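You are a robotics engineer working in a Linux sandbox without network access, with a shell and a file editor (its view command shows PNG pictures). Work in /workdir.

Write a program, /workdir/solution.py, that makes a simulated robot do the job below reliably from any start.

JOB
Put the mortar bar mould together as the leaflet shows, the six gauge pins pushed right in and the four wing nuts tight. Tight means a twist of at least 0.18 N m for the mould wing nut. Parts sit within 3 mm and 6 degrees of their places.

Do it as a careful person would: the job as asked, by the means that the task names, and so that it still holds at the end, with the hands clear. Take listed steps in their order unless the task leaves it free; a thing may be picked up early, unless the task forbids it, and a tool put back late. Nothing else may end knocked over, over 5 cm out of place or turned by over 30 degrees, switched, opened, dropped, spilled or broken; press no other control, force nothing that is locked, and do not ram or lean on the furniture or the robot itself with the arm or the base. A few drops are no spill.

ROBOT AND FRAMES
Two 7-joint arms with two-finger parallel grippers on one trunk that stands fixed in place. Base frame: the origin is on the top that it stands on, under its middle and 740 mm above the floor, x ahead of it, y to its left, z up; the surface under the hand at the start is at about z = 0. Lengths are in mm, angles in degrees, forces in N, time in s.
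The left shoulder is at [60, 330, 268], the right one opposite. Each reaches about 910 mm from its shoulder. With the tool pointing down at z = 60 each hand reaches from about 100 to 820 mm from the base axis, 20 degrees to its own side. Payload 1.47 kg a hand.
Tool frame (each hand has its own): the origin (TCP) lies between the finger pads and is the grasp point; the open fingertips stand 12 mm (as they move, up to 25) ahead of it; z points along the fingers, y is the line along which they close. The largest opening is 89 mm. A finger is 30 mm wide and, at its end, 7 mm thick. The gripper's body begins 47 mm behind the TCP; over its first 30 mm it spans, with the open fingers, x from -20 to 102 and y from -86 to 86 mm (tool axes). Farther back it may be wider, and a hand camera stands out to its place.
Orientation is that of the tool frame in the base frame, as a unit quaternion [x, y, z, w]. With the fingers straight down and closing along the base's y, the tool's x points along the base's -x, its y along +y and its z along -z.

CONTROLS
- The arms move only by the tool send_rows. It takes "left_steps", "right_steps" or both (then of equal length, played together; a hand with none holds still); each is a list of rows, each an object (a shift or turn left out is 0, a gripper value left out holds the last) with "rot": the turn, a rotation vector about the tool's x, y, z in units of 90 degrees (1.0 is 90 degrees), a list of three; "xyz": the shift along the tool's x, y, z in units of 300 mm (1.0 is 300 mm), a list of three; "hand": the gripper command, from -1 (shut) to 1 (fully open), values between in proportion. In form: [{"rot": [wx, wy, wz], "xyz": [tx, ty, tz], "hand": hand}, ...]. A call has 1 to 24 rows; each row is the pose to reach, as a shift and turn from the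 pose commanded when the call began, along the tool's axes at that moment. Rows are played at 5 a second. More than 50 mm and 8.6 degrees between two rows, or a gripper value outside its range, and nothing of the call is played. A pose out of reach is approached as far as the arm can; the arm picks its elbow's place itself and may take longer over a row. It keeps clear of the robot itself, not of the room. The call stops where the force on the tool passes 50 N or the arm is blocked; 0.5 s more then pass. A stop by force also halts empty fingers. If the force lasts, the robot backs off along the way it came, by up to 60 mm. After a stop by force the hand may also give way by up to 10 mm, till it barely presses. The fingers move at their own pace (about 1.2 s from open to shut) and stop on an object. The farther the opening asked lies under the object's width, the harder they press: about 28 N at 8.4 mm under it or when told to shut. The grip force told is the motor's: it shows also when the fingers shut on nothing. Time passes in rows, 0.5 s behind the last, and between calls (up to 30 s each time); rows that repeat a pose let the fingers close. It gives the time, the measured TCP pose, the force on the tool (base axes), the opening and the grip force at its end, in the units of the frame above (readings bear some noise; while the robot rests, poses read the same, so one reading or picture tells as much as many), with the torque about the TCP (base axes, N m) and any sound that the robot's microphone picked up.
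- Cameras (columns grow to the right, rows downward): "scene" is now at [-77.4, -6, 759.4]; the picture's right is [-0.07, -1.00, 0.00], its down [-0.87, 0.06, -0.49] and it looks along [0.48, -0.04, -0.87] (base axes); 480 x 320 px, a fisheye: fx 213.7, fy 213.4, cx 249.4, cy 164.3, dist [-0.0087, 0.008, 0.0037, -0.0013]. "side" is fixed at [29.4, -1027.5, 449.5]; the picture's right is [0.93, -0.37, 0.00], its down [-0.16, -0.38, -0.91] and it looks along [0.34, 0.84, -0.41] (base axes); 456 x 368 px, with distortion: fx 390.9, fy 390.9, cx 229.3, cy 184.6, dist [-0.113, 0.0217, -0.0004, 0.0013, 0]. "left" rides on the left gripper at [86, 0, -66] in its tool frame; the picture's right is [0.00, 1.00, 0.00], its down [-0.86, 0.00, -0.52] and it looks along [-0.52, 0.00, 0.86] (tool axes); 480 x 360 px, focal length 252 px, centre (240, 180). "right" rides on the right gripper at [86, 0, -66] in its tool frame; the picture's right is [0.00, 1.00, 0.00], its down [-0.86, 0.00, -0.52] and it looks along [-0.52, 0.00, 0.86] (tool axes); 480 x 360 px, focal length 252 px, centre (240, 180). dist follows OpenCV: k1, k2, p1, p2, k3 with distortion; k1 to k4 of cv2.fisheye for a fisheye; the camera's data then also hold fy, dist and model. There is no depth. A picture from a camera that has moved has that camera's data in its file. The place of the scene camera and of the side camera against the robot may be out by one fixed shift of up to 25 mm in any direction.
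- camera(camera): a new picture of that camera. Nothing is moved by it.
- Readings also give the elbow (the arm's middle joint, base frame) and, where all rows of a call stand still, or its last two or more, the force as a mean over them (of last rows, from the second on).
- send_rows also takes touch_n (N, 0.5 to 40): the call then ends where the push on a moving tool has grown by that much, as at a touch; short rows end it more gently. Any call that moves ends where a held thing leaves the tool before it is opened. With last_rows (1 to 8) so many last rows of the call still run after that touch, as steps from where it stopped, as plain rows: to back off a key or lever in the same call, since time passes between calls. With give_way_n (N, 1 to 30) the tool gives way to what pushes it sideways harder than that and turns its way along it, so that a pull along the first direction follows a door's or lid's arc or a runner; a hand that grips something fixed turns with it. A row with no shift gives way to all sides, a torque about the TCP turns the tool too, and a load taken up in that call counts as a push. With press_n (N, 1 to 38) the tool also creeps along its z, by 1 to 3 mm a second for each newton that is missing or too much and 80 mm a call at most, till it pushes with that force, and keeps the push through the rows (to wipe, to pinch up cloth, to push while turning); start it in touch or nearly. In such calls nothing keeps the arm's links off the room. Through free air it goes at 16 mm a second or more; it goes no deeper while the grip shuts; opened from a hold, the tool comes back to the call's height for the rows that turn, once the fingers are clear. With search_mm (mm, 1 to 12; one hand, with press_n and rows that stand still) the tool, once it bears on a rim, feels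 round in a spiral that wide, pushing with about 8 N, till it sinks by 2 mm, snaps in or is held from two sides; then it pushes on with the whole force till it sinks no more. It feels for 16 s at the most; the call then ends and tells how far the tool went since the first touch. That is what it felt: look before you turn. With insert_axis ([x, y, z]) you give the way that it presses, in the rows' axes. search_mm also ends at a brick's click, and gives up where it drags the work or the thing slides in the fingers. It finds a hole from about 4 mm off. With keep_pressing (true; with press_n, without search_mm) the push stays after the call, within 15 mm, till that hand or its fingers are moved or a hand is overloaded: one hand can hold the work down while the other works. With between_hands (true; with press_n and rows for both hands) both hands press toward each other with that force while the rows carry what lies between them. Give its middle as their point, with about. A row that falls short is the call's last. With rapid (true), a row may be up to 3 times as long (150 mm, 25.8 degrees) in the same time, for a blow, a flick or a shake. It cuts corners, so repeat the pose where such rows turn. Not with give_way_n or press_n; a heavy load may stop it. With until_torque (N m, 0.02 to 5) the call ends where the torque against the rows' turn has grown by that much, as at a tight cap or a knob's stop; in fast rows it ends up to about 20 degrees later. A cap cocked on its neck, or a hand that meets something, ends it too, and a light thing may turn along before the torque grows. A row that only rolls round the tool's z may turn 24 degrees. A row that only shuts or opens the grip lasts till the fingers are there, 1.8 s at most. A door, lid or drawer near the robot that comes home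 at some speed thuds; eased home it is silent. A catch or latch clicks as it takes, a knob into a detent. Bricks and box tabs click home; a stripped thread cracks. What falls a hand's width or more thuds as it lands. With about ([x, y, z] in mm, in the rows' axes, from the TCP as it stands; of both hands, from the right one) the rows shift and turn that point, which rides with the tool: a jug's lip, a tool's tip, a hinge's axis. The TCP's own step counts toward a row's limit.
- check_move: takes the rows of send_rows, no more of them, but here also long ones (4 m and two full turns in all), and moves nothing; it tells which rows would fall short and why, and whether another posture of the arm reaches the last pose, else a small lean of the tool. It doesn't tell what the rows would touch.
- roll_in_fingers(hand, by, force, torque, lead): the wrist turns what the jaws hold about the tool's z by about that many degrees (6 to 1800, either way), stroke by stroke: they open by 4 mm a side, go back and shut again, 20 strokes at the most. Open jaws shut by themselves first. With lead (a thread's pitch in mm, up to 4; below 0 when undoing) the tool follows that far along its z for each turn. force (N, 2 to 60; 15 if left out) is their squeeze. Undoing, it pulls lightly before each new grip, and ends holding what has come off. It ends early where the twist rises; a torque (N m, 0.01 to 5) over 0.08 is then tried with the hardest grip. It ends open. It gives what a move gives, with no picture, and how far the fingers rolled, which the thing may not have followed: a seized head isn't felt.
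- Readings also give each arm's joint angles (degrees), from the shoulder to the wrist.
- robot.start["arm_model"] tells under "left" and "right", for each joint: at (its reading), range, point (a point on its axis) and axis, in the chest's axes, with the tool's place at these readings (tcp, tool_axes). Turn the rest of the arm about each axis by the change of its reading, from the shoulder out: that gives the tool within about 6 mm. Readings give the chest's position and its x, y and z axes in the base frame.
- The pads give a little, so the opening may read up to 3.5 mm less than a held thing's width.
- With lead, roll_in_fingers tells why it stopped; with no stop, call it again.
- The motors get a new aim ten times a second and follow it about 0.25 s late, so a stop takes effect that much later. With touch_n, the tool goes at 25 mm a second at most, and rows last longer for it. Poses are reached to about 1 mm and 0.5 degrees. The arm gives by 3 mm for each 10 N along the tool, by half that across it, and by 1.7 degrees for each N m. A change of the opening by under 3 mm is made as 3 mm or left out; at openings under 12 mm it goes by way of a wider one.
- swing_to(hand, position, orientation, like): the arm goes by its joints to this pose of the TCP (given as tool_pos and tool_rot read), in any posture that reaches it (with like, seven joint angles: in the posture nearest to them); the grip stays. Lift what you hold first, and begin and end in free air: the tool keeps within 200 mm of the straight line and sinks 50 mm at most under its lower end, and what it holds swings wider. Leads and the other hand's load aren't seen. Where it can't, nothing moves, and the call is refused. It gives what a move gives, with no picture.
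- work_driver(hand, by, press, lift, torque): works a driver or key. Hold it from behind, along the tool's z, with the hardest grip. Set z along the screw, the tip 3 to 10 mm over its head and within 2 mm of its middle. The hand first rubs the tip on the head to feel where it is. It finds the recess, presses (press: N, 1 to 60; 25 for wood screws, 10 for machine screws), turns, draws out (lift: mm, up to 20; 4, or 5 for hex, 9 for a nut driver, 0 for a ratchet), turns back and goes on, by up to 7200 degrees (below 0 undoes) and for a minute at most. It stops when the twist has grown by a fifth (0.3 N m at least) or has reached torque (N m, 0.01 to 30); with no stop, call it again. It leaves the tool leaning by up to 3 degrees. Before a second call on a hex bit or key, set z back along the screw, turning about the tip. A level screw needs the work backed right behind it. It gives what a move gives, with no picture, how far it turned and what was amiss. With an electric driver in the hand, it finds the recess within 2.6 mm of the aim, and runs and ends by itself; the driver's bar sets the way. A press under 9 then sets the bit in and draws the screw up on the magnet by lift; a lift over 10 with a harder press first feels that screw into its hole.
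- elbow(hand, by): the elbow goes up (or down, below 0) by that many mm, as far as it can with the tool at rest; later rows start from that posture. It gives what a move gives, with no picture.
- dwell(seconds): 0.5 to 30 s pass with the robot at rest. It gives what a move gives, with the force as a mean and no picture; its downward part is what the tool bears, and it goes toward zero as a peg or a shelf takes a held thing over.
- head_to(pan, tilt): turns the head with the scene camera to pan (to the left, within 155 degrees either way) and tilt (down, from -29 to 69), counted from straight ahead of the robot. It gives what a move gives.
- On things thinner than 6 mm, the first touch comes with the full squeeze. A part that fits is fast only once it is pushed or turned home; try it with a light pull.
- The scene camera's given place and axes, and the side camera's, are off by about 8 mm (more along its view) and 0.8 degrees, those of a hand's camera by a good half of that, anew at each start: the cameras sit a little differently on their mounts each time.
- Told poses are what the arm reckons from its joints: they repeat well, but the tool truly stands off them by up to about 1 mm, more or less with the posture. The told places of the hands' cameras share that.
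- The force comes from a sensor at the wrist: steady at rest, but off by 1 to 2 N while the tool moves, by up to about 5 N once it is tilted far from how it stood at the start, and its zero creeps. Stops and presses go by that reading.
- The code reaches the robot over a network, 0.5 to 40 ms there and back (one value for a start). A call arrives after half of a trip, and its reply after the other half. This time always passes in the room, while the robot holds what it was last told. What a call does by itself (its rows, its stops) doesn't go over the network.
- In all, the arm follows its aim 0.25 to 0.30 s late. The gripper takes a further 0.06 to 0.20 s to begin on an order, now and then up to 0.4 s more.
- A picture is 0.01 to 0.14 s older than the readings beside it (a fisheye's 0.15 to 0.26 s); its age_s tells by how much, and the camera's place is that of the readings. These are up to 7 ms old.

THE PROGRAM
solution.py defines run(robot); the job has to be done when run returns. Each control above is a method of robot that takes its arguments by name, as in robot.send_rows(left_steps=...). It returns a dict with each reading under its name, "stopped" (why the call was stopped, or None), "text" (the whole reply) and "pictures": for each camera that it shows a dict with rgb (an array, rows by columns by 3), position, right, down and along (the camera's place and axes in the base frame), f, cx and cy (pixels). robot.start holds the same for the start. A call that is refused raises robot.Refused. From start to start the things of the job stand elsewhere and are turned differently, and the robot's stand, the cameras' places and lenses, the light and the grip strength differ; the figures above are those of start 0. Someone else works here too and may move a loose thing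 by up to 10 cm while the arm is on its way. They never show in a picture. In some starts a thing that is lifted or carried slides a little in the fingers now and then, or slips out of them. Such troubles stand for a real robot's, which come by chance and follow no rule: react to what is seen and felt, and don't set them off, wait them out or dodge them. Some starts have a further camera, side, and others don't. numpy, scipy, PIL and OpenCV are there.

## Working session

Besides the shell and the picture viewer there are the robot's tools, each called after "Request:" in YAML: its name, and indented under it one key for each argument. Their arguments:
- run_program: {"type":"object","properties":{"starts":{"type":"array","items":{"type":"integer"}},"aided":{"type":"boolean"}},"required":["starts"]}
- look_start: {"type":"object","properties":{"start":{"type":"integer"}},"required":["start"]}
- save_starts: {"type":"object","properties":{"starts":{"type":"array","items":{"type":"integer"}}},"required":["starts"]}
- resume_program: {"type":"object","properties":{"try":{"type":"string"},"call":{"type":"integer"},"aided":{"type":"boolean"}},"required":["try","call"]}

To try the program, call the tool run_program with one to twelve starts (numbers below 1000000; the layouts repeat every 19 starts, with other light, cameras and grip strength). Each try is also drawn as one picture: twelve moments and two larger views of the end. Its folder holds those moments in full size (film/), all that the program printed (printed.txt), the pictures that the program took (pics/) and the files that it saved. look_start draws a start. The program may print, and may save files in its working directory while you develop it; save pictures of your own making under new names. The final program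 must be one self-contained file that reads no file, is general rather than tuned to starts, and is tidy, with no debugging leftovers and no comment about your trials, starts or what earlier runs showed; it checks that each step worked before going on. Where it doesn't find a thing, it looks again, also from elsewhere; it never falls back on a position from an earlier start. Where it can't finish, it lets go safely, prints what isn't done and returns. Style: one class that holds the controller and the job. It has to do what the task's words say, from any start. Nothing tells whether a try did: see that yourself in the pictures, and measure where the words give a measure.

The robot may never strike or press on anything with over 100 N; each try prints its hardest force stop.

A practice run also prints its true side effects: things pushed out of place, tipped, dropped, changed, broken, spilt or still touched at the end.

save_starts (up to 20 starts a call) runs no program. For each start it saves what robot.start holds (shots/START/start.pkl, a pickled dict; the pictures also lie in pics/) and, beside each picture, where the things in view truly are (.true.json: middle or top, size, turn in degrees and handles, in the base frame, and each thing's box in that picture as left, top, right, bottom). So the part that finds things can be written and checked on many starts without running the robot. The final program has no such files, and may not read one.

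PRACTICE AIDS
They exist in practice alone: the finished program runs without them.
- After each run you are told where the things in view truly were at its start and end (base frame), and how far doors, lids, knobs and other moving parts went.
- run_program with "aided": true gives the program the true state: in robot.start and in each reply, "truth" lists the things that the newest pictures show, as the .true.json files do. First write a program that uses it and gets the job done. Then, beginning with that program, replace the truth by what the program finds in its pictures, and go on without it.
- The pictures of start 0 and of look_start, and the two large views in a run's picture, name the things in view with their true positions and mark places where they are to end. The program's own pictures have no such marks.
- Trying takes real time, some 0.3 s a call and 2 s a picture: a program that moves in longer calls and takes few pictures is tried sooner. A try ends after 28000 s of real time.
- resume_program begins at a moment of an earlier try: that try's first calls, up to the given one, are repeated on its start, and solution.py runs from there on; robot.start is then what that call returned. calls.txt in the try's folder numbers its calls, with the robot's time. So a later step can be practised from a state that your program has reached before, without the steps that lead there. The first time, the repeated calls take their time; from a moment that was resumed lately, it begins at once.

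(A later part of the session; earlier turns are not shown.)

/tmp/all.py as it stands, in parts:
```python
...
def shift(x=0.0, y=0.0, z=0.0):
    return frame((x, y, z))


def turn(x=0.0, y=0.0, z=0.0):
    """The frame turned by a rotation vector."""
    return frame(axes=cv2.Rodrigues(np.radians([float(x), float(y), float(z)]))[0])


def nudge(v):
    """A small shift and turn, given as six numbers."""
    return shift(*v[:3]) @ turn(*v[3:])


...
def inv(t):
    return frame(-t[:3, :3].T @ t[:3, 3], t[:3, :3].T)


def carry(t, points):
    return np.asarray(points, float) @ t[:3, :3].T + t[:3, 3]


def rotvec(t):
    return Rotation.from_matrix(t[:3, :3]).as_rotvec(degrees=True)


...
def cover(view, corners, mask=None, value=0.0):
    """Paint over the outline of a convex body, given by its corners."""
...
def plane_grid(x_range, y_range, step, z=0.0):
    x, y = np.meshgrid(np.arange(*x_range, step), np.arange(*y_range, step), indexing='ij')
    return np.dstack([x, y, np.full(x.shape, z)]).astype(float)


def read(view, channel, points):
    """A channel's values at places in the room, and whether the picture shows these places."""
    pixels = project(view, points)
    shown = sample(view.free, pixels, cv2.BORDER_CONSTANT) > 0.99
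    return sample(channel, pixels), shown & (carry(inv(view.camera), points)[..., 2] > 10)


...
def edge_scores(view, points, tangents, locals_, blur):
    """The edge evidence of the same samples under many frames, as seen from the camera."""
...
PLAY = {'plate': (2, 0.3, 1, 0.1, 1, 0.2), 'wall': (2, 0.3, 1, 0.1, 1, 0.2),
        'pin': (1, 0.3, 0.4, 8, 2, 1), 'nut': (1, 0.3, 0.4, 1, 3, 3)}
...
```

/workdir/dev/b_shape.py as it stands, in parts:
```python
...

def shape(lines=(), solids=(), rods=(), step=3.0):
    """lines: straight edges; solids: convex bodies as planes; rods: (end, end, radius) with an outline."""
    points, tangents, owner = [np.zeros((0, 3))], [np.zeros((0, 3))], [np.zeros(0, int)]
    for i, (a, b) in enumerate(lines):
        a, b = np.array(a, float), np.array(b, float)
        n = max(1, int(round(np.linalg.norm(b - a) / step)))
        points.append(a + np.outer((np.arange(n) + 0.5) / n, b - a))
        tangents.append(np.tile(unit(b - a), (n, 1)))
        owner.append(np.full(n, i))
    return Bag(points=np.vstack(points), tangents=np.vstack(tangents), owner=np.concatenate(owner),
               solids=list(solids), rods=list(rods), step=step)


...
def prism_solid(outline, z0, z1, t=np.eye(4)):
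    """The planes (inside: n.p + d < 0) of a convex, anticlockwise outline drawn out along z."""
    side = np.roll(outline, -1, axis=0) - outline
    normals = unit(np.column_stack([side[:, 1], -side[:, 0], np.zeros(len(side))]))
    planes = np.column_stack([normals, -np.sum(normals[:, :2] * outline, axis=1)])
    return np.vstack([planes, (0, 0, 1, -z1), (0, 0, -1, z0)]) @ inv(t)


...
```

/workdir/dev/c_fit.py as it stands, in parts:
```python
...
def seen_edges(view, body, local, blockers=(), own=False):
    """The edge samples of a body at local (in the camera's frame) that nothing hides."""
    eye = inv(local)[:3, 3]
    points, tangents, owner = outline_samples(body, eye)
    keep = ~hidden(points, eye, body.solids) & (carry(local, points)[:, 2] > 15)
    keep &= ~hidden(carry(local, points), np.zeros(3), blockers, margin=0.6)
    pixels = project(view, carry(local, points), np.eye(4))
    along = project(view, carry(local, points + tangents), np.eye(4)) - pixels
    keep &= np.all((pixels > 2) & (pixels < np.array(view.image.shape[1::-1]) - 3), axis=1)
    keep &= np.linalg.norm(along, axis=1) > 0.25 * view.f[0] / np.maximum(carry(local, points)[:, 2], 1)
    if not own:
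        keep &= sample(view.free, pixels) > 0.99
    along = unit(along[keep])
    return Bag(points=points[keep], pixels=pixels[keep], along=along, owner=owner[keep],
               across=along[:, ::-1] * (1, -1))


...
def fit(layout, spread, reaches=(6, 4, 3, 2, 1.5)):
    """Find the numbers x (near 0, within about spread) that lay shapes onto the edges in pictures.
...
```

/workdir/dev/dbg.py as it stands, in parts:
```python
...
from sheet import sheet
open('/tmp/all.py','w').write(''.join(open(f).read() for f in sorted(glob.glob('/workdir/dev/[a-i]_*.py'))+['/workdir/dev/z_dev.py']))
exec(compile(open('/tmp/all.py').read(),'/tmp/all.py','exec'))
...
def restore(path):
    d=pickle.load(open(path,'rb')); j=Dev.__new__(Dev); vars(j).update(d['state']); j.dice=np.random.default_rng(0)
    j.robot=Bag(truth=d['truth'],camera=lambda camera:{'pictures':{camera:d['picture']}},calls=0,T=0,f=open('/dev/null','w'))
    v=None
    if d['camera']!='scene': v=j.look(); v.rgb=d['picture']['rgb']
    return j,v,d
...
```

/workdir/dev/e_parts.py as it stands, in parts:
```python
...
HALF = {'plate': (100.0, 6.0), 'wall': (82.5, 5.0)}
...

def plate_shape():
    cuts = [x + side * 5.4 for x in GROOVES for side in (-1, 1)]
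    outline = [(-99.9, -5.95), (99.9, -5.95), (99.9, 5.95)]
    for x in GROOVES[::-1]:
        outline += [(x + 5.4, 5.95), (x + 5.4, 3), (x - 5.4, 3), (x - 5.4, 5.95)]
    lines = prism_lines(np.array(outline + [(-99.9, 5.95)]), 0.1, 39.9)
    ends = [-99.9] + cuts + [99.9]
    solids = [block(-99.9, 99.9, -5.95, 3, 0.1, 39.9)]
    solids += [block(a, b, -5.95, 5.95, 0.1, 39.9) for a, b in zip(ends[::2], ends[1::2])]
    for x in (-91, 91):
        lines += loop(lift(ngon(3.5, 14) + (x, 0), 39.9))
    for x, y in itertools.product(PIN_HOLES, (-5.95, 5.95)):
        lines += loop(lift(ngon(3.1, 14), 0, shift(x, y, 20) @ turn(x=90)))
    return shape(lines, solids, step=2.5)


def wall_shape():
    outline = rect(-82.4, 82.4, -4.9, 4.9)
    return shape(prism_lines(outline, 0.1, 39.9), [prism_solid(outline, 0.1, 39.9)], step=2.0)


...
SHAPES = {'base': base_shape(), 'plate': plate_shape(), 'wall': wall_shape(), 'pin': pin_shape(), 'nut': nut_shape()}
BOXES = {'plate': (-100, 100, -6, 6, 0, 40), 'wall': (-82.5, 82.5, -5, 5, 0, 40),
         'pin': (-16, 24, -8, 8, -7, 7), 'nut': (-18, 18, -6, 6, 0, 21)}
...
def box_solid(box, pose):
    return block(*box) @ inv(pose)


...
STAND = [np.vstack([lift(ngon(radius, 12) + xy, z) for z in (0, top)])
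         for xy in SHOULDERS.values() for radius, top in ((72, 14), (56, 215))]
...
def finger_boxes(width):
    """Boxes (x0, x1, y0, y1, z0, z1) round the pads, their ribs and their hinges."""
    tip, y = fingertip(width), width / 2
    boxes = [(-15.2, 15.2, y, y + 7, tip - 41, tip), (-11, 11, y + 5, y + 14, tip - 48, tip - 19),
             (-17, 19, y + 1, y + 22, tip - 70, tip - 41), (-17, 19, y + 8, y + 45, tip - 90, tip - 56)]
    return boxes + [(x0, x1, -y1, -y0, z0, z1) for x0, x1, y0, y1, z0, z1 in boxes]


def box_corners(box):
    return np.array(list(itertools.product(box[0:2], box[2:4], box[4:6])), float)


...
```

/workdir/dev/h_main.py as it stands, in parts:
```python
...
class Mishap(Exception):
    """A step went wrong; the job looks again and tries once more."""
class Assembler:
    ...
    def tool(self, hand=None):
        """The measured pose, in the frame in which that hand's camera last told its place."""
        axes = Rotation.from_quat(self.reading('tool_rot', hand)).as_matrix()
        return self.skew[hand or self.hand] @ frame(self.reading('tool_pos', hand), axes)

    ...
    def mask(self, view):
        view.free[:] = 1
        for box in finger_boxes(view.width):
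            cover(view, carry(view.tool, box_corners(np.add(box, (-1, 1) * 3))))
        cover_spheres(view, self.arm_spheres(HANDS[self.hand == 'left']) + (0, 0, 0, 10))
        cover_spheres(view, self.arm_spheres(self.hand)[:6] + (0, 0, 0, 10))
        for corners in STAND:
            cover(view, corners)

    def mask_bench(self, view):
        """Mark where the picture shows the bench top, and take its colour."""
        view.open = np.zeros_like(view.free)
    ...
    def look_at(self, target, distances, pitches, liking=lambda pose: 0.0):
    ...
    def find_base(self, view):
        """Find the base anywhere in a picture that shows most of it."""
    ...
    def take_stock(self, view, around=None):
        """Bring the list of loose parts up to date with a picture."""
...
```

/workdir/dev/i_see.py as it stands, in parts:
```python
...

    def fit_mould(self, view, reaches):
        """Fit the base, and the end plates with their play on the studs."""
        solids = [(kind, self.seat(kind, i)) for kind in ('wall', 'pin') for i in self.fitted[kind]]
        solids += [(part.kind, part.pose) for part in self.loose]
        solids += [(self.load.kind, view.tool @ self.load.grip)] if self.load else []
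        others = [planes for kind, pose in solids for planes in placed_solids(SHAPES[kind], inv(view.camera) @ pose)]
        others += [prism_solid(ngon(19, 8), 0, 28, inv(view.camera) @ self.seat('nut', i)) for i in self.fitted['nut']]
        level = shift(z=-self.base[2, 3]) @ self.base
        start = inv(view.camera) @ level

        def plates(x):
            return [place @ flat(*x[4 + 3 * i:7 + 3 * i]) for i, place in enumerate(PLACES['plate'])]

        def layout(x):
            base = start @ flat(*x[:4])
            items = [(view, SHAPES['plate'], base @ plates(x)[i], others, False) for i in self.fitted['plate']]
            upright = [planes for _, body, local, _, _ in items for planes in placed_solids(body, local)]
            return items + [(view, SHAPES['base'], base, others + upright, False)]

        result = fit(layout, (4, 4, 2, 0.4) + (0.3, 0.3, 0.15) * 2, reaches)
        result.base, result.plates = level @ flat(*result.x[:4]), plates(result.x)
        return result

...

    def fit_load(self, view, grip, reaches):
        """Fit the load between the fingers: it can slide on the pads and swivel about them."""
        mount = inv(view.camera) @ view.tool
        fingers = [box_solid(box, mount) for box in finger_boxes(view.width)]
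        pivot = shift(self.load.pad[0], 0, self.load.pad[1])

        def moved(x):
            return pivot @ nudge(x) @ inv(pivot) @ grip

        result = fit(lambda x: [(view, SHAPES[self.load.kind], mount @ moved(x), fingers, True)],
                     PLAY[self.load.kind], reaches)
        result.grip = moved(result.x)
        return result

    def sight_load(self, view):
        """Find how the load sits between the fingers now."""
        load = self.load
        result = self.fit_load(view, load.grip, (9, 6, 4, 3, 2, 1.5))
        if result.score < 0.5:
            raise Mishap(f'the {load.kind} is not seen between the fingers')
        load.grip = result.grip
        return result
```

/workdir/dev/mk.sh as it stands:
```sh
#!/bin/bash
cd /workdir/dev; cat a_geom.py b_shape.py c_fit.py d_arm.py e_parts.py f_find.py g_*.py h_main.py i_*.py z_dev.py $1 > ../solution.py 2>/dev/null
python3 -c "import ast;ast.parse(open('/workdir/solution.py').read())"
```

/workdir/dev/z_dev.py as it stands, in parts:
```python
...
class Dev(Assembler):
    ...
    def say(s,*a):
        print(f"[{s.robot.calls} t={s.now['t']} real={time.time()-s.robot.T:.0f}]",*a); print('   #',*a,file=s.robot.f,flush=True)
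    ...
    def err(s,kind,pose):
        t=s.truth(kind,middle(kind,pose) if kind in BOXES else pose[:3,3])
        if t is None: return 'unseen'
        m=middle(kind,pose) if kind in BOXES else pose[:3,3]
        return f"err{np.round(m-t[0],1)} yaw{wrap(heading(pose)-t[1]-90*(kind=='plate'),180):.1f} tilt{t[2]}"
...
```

View /workdir/pics/s.png

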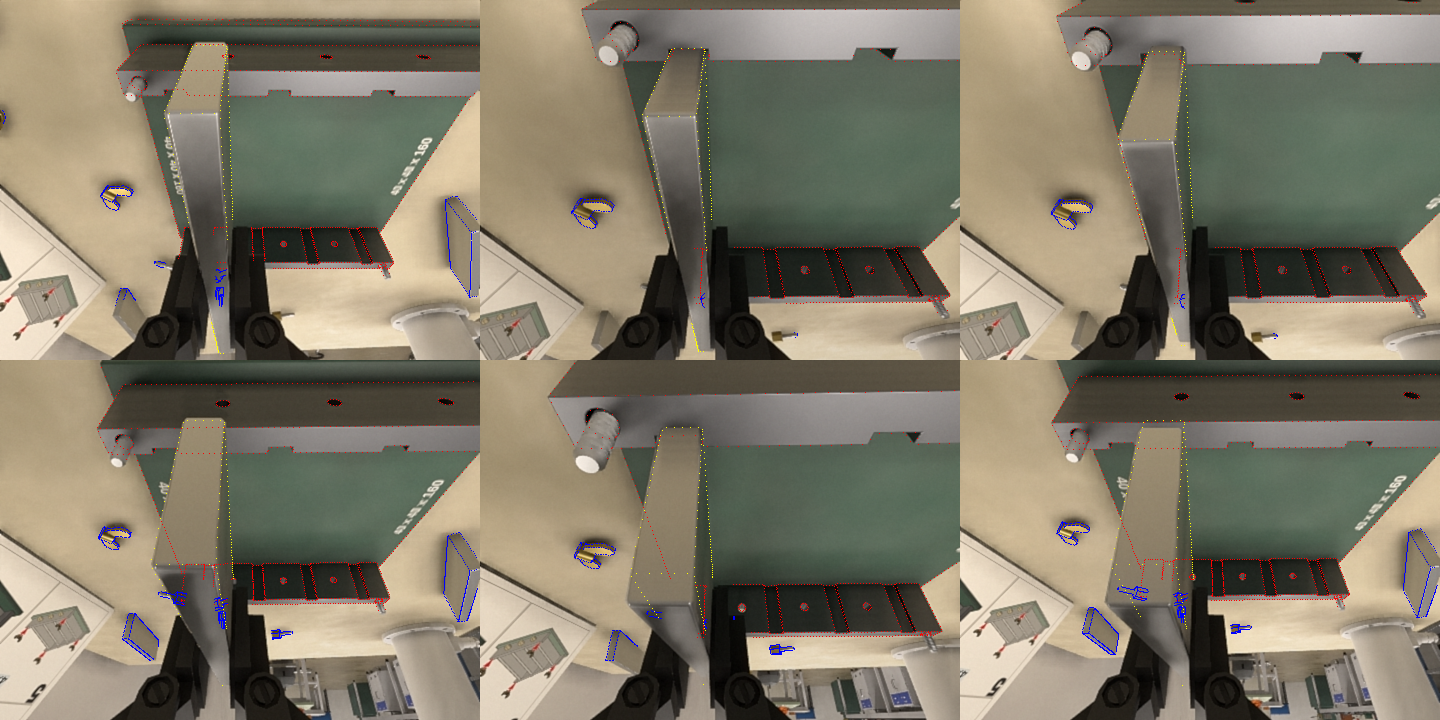

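```bash
cd /workdir/dev; python3 - <<'E'
def sub(f,a,b,n=1):
    s=open(f).read(); assert s.count(a)>=1,(f,a); open(f,'w').write(s.replace(a,b) if n==0 else s.replace(a,b,n))
sub('b_shape.py','def shape(lines=(), solids=(), rods=(), step=3.0):','def shape(lines=(), solids=(), rods=(), step=3.0, least=1):')
sub('b_shape.py','''        n = max(1, int(round(np.linalg.norm(b - a) / step)))
        points.append(a + np.outer((np.arange(n) + 0.5) / n, b - a))
        tangents''','''        length = np.linalg.norm(b - a)
        n = int(round(max(1, length / step, min(least, length))))
        points.append(a + np.outer((np.arange(n) + 0.5) / n, b - a))
        tangents''')
sub('e_parts.py','def plate_shape():','def plate_shape(step=2.5, least=1):')
sub('e_parts.py','return shape(lines, solids, step=2.5)','return shape(lines, solids, step=step, least=least)')
sub('e_parts.py','def wall_shape():','def wall_shape(step=2.0, least=1):')
sub('e_parts.py','[prism_solid(outline, 0.1, 39.9)], step=2.0)','[prism_solid(outline, 0.1, 39.9)], step=step, least=least)')
sub('e_parts.py',"BOXES = {","CLOSE_SHAPES = dict(SHAPES, plate=plate_shape(4.0, 8), wall=wall_shape(4.0, 14))\nBOXES = {")
sub('h_main.py',"""        for corners in STAND:
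            cover(view, corners)
""","""        for corners in STAND:
            cover(view, corners)
        if self.load:
            cover(view, carry(view.tool @ self.load.grip, box_corners(np.add(BOXES[self.load.kind], (-0.8, 0.8) * 3))))
""")
sub('i_see.py',"        solids += [(self.load.kind, view.tool @ self.load.grip)] if self.load else []\n","")
s=open('i_see.py').read()
s=s[:s.index("    def fit_load")]+'''    def find_mould(self):
        """Look for the base all round the place where it was."""
        view = self.look_at(self.base[:3, 3], (340, 400), (12, 28), lambda pose: self.dice.uniform(0, 2))
        found = self.find_base(view)
        if found is None:
            raise Mishap('the base is not to be seen')
        self.base, self.base_lost = found.pose, False
        self.take_stock(view)

    def fit_load(self, view, grip, spread):
        """Fit the load between the fingers; it can slide on the pads and swivel about them."""
        mount, body = inv(view.camera) @ view.tool, CLOSE_SHAPES[self.load.kind]
        fingers = [box_solid(box, mount) for box in finger_boxes(view.width)]
        pivot = shift(self.load.pad[0], 0, self.load.pad[1])

        def moved(x):
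            return pivot @ nudge(x) @ inv(pivot) @ grip

        result = fit(lambda x: [(view, body, mount @ moved(x), fingers, True)], spread, (7, 5, 3, 2, 1.5))
        result.grip = moved(result.x)
        return result

    def guess_load(self, view):
        """The likeliest grips among many that have slid and swivelled."""
        load, mount = self.load, inv(view.camera) @ view.tool
        body, pivot = CLOSE_SHAPES[load.kind], shift(load.pad[0], 0, load.pad[1])
        fingers = [box_solid(box, mount) for box in finger_boxes(view.width)]
        slides = plane_grid((-14, 14.1), (-10, 14.1), 1.0).reshape(-1, 3)[:, [0, 2, 1]]
        leads = []
        for pitch in np.arange(-15, 15.1, 1.0) * (1 if load.kind in HALF else 4):
            grip = pivot @ turn(y=pitch) @ inv(pivot) @ load.grip
            edges = seen_edges(view, body, mount @ grip, fingers, True)
            grips = np.repeat(grip[None], len(slides), axis=0)
            grips[:, :3, 3] += slides
            evidence, _ = edge_scores(view, edges.points[::2], edges.tangents[::2], mount @ grips, 1.5)
            merit = evidence.sum(axis=1) / (evidence.shape[1] + 10)
            leads.append((merit.max(), grips[merit.argmax()]))
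        return [grip for _, grip in sorted(leads, key=lambda lead: -lead[0])[:5]]

    def sight_load(self, view, fresh=False):
        """Find how the load sits between the fingers; a known grip stands unless another fits clearly better."""
        load, play = self.load, np.array(PLAY[self.load.kind])
        kept = self.fit_load(view, load.grip, play * ((1, 1, 1, 1, 0.2, 1) if fresh else (0.02, 1, 0.02, 1, 0.02, 1)))
        others = [self.fit_load(view, load.grip, play)]
        if max(kept.score, others[0].score) < 0.7:
            others += [self.fit_load(view, grip, play) for grip in self.guess_load(view)]
        other = max(others, key=lambda result: result.score)
        best = other if other.score > kept.score + 0.08 else kept
        if best.score < 0.45:
            raise Mishap(f'the {load.kind} is not seen between the fingers')
        if fresh or best is other:
            load.grip = best.grip
        best.kept, best.other = kept.score, other.score
        return best
'''
open('i_see.py','w').write(s)
sub('c_fit.py',"along=along, owner=owner[keep],","along=along, tangents=tangents[keep],")
s=open('z_dev.py').read()
a=s.index("    def sight_load"); b=s.index("    def fit_mould")
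s=s[:a]+'''    def sight_load(s,view,fresh=False):
        g=s.load.grip
        try: r=super().sight_load(view,fresh)
        except Mishap as m: s.say(m); raise
        d=s.load.grip; p=np.array([s.load.pad[0],0,s.load.pad[1]]); e=d@inv(g)
        print('   # load',s.load.kind,f'{r.kept:.2f}/{r.other:.2f}',r.count,'same' if d is g else np.append(carry(e,p)-p,rotvec(e)).round(1),s.err(s.load.kind,view.tool@d),file=s.robot.f,flush=True); return r
'''+s[b:]
open('z_dev.py','w').write(s)
E
grep -n owner *_*.py | grep -v "^h_main"; cat > t7.py <<'E'
from dbg import *
for run,ns,g0 in (('021_start0',range(12,28),None),('020_start0',range(1,30),None)):
  for n in ns:
    j,v,d=restore(f'/workdir/runs/{run}/v{n:03d}.pkl'); j.robot.f=sys.stdout; T=time.time(); print(n,end='')
    try: j.sight_load(v,n==12 and run[2]=='1')
    except Mishap: pass
E
python3 t7.py
```

```text
b_shape.py:5:    points, tangents, owner = [np.zeros((0, 3))], [np.zeros((0, 3))], [np.zeros(0, int)]
b_shape.py:12:        owner.append(np.full(n, i))
b_shape.py:13:    return Bag(points=np.vstack(points), tangents=np.vstack(tangents), owner=np.concatenate(owner),
b_shape.py:67:    points, tangents, owner = [body.points], [body.tangents], [body.owner]
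b_shape.py:76:            owner.append(np.full(n, 10000 + 2 * i + k))
b_shape.py:77:    return np.vstack(points), np.vstack(tangents), np.concatenate(owner)
c_fit.py:34:    points, tangents, owner = outline_samples(body, eye)
e_parts.py:100:               owner=np.concatenate([b.owner for b, _ in bodies]),
12   # load wall 0.76/0.75 123 [ 0.2  0.1  0.6  0.  -0.2  0.1] err[ 0.   0.9 -0.8] yaw-0.3 tilt0
13   # load wall 0.62/0.72 123 [ 0.1 -0.2  0.5 -0.   0.9  0.2] err[-0.8  1.8 -1.4] yaw0.1 tilt0
14   # load wall 0.43/0.74 121 [-0.6 -0.4  1.  -0.   0.2 -0.1] err[ 0.4  3.2 -1.2] yaw0.2 tilt1
15   # load wall 0.57/0.67 123 [ 0.8 -0.1  0.7 -0.  -0.6 -0.1] err[-0.7  2.  -1.2] yaw-0.1 tilt1
16   # load wall 0.54/0.70 123 [ 0.3 -0.   0.3 -0.   0.4  0.1] err[-0.3  2.  -0.3] yaw0.2 tilt0
17   # load wall 0.59/0.63 123 same err[-0.5  2.3 -0.2] yaw0.3 tilt1
18   # load wall 0.30/0.63 111 [-0.9 -0.1  0.7 -0.   3.6 -0. ] err[-0.2  2.6 -0.8] yaw0.0 tilt4
19   # load wall 0.48/0.60 110 [ 1.1  0.2 -0.1 -0.   1.3  0.2] err[-0.6  1.6 -0.9] yaw0.7 tilt1
20   # load wall 0.39/0.61 101 [-1.6  0.   2.1  0.   3.6  0. ] err[-0.3  4.3 -1.2] yaw0.4 tilt4
21   # load wall 0.43/0.68 104 [1.5 0.1 2.3 0.  3.3 0.1] err[-1.   2.3 -2.6] yaw0.1 tilt3
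22   # load wall 0.41/0.71 101 [-1.6 -0.   1.6 -0.   1.  -0.1] err[-1.1  3.2 -0.8] yaw0.8 tilt2
23   # load wall 0.57/0.74 105 [ 0.2 -0.1  2.4  0.   2.6  0. ] err[-0.6  1.7 -2.1] yaw0.1 tilt2
24   # load wall 0.29/0.64 101 [-2.3 -0.1 -0.  -0.   1.9 -0. ] err[-0.2  4.5 -0.1] yaw1.1 tilt4
25   # load wall 0.45/0.72 100 [ 2.1  0.1 -0.3  0.   1.4  0.1] err[-1.1  1.6 -0.6] yaw1.0 tilt1
26   # load wall 0.35/0.69 86 [-0.  -0.2  1.7 -0.   5.  -0.1] err[-0.4  2.7 -2.6] yaw0.6 tilt4
27   # load wall 0.34/0.79 85 [-0.2 -0.1  0.2  0.   4.1  0. ] err[-1.   1.5 -0.4] yaw0.2 tilt4
1   # load plate 0.79/0.80 209 same err[-1.5 -1.1 -0.2] yaw-0.1 tilt0
2   # load plate 0.76/0.76 209 same err[-1.1 -0.6 -0.1] yaw0.2 tilt1
3   # load plate 0.74/0.78 209 same err[-1.7 -0.5  0.2] yaw0.2 tilt1
4   # load plate 0.79/0.83 209 same err[-0.8 -0.4 -0.2] yaw0.2 tilt1
5   # load plate 0.58/0.79 209 [ 0.5 -0.  -0.5  0.  -0.2  0.1] err[-1.  -0.6  0.8] yaw0.1 tilt0
6   # load plate 0.57/0.74 209 [ 0.5  0.  -0.6  0.  -0.2  0.1] err[-0.8 -0.8  0.7] yaw0.1 tilt0
7   # load plate 0.65/0.70 209 same err[-1.4 -0.7  0.1] yaw0.2 tilt0
8   # load plate 0.62/0.78 209 [ 0.3 -0.  -0.1  0.  -0.4  0.1] err[-1.3 -0.4 -0. ] yaw0.1 tilt0
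9   # load plate 0.85/0.85 210 same err[-0.9 -0.6  0.4] yaw0.2 tilt0
10   # load plate 0.69/0.79 209 [ 0.3  0.1 -0.4  0.  -0.1  0.1] err[-1.1 -0.9  0.5] yaw0.0 tilt1
11   # load plate 0.71/0.79 210 same err[-1.6 -0.4 -0.3] yaw0.1 tilt1
12   # load plate 0.72/0.80 210 [ 0.3  0.2 -0.3  0.  -0.1  0.1] err[-1.1 -0.5  0.3] yaw0.0 tilt1
13   # load plate 0.69/0.76 211 same err[-1.6 -0.4 -0.3] yaw0.1 tilt1
14   # load plate 0.67/0.73 211 same err[-1.6 -0.2  0.1] yaw0.2 tilt1
15   # load plate 0.66/0.77 211 [0.  0.2 0.3 0.  0.2 0.1] err[-0.8 -0.6  0.2] yaw0.1 tilt1
16   # load plate 0.71/0.73 211 same err[-1.7 -0.5  0.1] yaw-0.0 tilt1
17   # load plate 0.65/0.81 210 [ 0.6 -0.   0.2 -0.   0.8 -0.1] err[-0.3 -0.7  0.2] yaw-0.0 tilt1
18   # load plate 0.65/0.81 209 [ 0.6 -0.   0.2 -0.   0.9 -0.1] err[-1.  -0.7  0.5] yaw-0.0 tilt1
19   # load plate 0.56/0.81 209 [ 0.5 -0.1  0.3 -0.   1.  -0.1] err[-1.5 -0.6 -0. ] yaw-0.0 tilt1
20   # load plate 0.59/0.78 209 [ 0.7 -0.1  0.  -0.   1.1 -0.1] err[-1.  -0.3  0.4] yaw0.0 tilt1
21   # load plate 0.64/0.73 208 [ 0.7 -0.2  0.1 -0.   0.9 -0.2] err[-0.8 -0.3 -0.3] yaw0.0 tilt1
22   # load plate 0.60/0.78 209 [ 0.6 -0.1  0.4 -0.   0.4 -0.2] err[-1.5 -1.  -0.1] yaw-0.0 tilt1
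23   # load plate 0.61/0.81 209 [0.6 0.1 0.2 0.  0.6 0. ] err[-1.1 -0.5  0.4] yaw0.3 tilt1
24   # load plate 0.61/0.79 210 [0.6 0.2 0.3 0.  0.6 0.2] err[-0.5 -0.4  0.4] yaw0.3 tilt1
25   # load plate 0.55/0.78 210 [0.5 0.2 0.6 0.  0.4 0.2] err[-1.4 -0.3 -0.1] yaw0.3 tilt1
26   # load plate 0.54/0.77 210 [0.6 0.2 0.4 0.  0.3 0.2] err[-0.5 -1.2  0.3] yaw0.3 tilt1
27   # load plate 0.55/0.79 209 [0.7 0.2 0.  0.  0.4 0.2] err[-0.4 -1.2  0.5] yaw0.3 tilt1
28   # load plate 0.62/0.77 209 [0.7 0.2 0.2 0.  0.3 0.2] err[-0.6 -0.9  0.2] yaw0.3 tilt1
29   # load plate 0.54/0.77 210 [0.5 0.2 0.6 0.  0.2 0.1] err[-1.3 -0.6 -0.3] yaw0.2 tilt1
```

```bash
cd /workdir/dev; wc -l *.py; cat mk.sh; cat a_geom.py b_shape.py
```

```text
    81 a_geom.py
    78 b_shape.py
    93 c_fit.py
   116 d_arm.py
    31 dbg.py
    26 e1.py
    26 e2.py
     7 e3.py
    14 e4.py
    16 e5.py
    27 e6.py
   191 e_parts.py
   314 f_find.py
    86 g_holds.py
   437 h_main.py
   113 i_plan.py
    88 i_see.py
   198 i_work.py
    56 lib0.py
    63 lib1.py
    13 m1.py
    35 m10.py
    13 m2.py
    43 m3.py
    29 m4.py
    12 m5.py
     5 m6.py
    19 m7.py
    22 m8.py
    14 m9.py
     7 r1.py
     8 r2.py
    19 r3.py
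    17 sheet.py
    14 t1.py
    16 t2.py
    10 t3.py
    40 t4.py
    14 t4lib.py
    19 t5.py
     9 t6.py
     6 t7.py
    19 v.py
    56 z_dev.py
  2520 total
#!/bin/bash
cd /workdir/dev; cat a_geom.py b_shape.py c_fit.py d_arm.py e_parts.py f_find.py g_*.py h_main.py i_*.py z_dev.py $1 > ../solution.py 2>/dev/null
python3 -c "import ast;ast.parse(open('/workdir/solution.py').read())"
"""Assemble the mortar bar mould: end plates, walls, gauge pins and wing nuts, in the leaflet's order."""
import itertools
from types import SimpleNamespace as Bag

import cv2
import numpy as np
from scipy import ndimage
from scipy.spatial.transform import Rotation

# ---------------------------------------------------------------- frames (4 x 4, mm and degrees)

UP = np.array([0.0, 0.0, 1.0])


def unit(v):
    v = np.asarray(v, float)
    return v / np.maximum(np.linalg.norm(v, axis=-1, keepdims=True), 1e-9)


def wrap(angle, period=360.0):
    return (angle + period / 2) % period - period / 2


def frame(origin=(0, 0, 0), axes=None):
    t = np.eye(4)
    t[:3, 3] = origin
    if axes is not None:
        t[:3, :3] = axes
    return t


def shift(x=0.0, y=0.0, z=0.0):
    return frame((x, y, z))


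def turn(x=0.0, y=0.0, z=0.0):
    """The frame turned by a rotation vector."""
    return frame(axes=cv2.Rodrigues(np.radians([float(x), float(y), float(z)]))[0])


def nudge(v):
    """A small shift and turn, given as six numbers."""
    return shift(*v[:3]) @ turn(*v[3:])


def flat(x, y, yaw, z=0.0):
    return shift(x, y, z) @ turn(z=yaw)


def inv(t):
    return frame(-t[:3, :3].T @ t[:3, 3], t[:3, :3].T)


def carry(t, points):
    return np.asarray(points, float) @ t[:3, :3].T + t[:3, 3]


def rotvec(t):
    return Rotation.from_matrix(t[:3, :3]).as_rotvec(degrees=True)


def heading(t):
    return float(np.degrees(np.arctan2(t[1, 0], t[0, 0])))


def gap(a, b):
    return float(np.linalg.norm(a[:3, 3] - b[:3, 3]))


def swing_angle(a, b):
    return float(np.linalg.norm(rotvec(inv(a) @ b)))


def blend(a, b, share):
    t = a @ turn(*(share * rotvec(inv(a) @ b)))
    t[:3, 3] = a[:3, 3] + share * (b[:3, 3] - a[:3, 3])
    return t


DOWN = turn(x=180)

# ---------------------------------------------------------------- shapes: edges to look for, solids that hide them

def shape(lines=(), solids=(), rods=(), step=3.0, least=1):
    """lines: straight edges; solids: convex bodies as planes; rods: (end, end, radius) with an outline."""
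    points, tangents, owner = [np.zeros((0, 3))], [np.zeros((0, 3))], [np.zeros(0, int)]
    for i, (a, b) in enumerate(lines):
        a, b = np.array(a, float), np.array(b, float)
        length = np.linalg.norm(b - a)
        n = int(round(max(1, length / step, min(least, length))))
        points.append(a + np.outer((np.arange(n) + 0.5) / n, b - a))
        tangents.append(np.tile(unit(b - a), (n, 1)))
        owner.append(np.full(n, i))
    return Bag(points=np.vstack(points), tangents=np.vstack(tangents), owner=np.concatenate(owner),
               solids=list(solids), rods=list(rods), step=step)


def loop(corners):
    return list(zip(corners, np.roll(corners, -1, axis=0)))


def ngon(radius, n, phase=0.0):
    a = np.radians(phase) + 2 * np.pi * np.arange(n) / n
    return radius * np.column_stack([np.cos(a), np.sin(a)])


def rect(x0, x1, y0, y1):
    return np.array([(x0, y0), (x1, y0), (x1, y1), (x0, y1)], float)


def lift(outline, z, t=np.eye(4)):
    return carry(t, np.column_stack([outline, np.full(len(outline), z)]))


def prism_lines(outline, z0, z1, t=np.eye(4)):
    low, high = lift(outline, z0, t), lift(outline, z1, t)
    return loop(low) + loop(high) + list(zip(low, high))


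def prism_solid(outline, z0, z1, t=np.eye(4)):
    """The planes (inside: n.p + d < 0) of a convex, anticlockwise outline drawn out along z."""
    side = np.roll(outline, -1, axis=0) - outline
    normals = unit(np.column_stack([side[:, 1], -side[:, 0], np.zeros(len(side))]))
    planes = np.column_stack([normals, -np.sum(normals[:, :2] * outline, axis=1)])
    return np.vstack([planes, (0, 0, 1, -z1), (0, 0, -1, z0)]) @ inv(t)


def placed_solids(body, t):
    back = inv(t)
    return [planes @ back for planes in body.solids]


def hidden(points, eye, solids, margin=-0.25):
    """Which points have one of the solids (grown by margin) between them and the eye."""
    result = np.zeros(len(points), bool)
    for planes in solids:
        start = points @ planes[:, :3].T + planes[:, 3] - margin
        rate = (eye - points) @ planes[:, :3].T
        cut = -start / np.where(np.abs(rate) < 1e-9, 1e-9, rate)
        enter = np.where(rate < 0, cut, 0.0).max(axis=1)
        leave = np.where(rate >= 0, cut, 1.0).min(axis=1)
        result |= np.maximum(enter, 0.0) < np.minimum(leave, 1.0)
    return result


def outline_samples(body, eye):
    """The body's edge points and directions, with the outlines of its rods as seen from eye."""
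    points, tangents, owner = [body.points], [body.tangents], [body.owner]
    for i, (a, b, radius) in enumerate(body.rods):
        a, b = np.array(a, float), np.array(b, float)
        n = max(2, int(round(np.linalg.norm(b - a) / body.step)))
        axis = a + np.outer((np.arange(n) + 0.5) / n, b - a)
        side = unit(np.cross(b - a, eye - a)) * radius
        for k, sign in enumerate((1, -1)):
            points.append(axis + sign * side)
            tangents.append(np.tile(unit(b - a), (n, 1)))
            owner.append(np.full(n, 10000 + 2 * i + k))
    return np.vstack(points), np.vstack(tangents), np.concatenate(owner)
```

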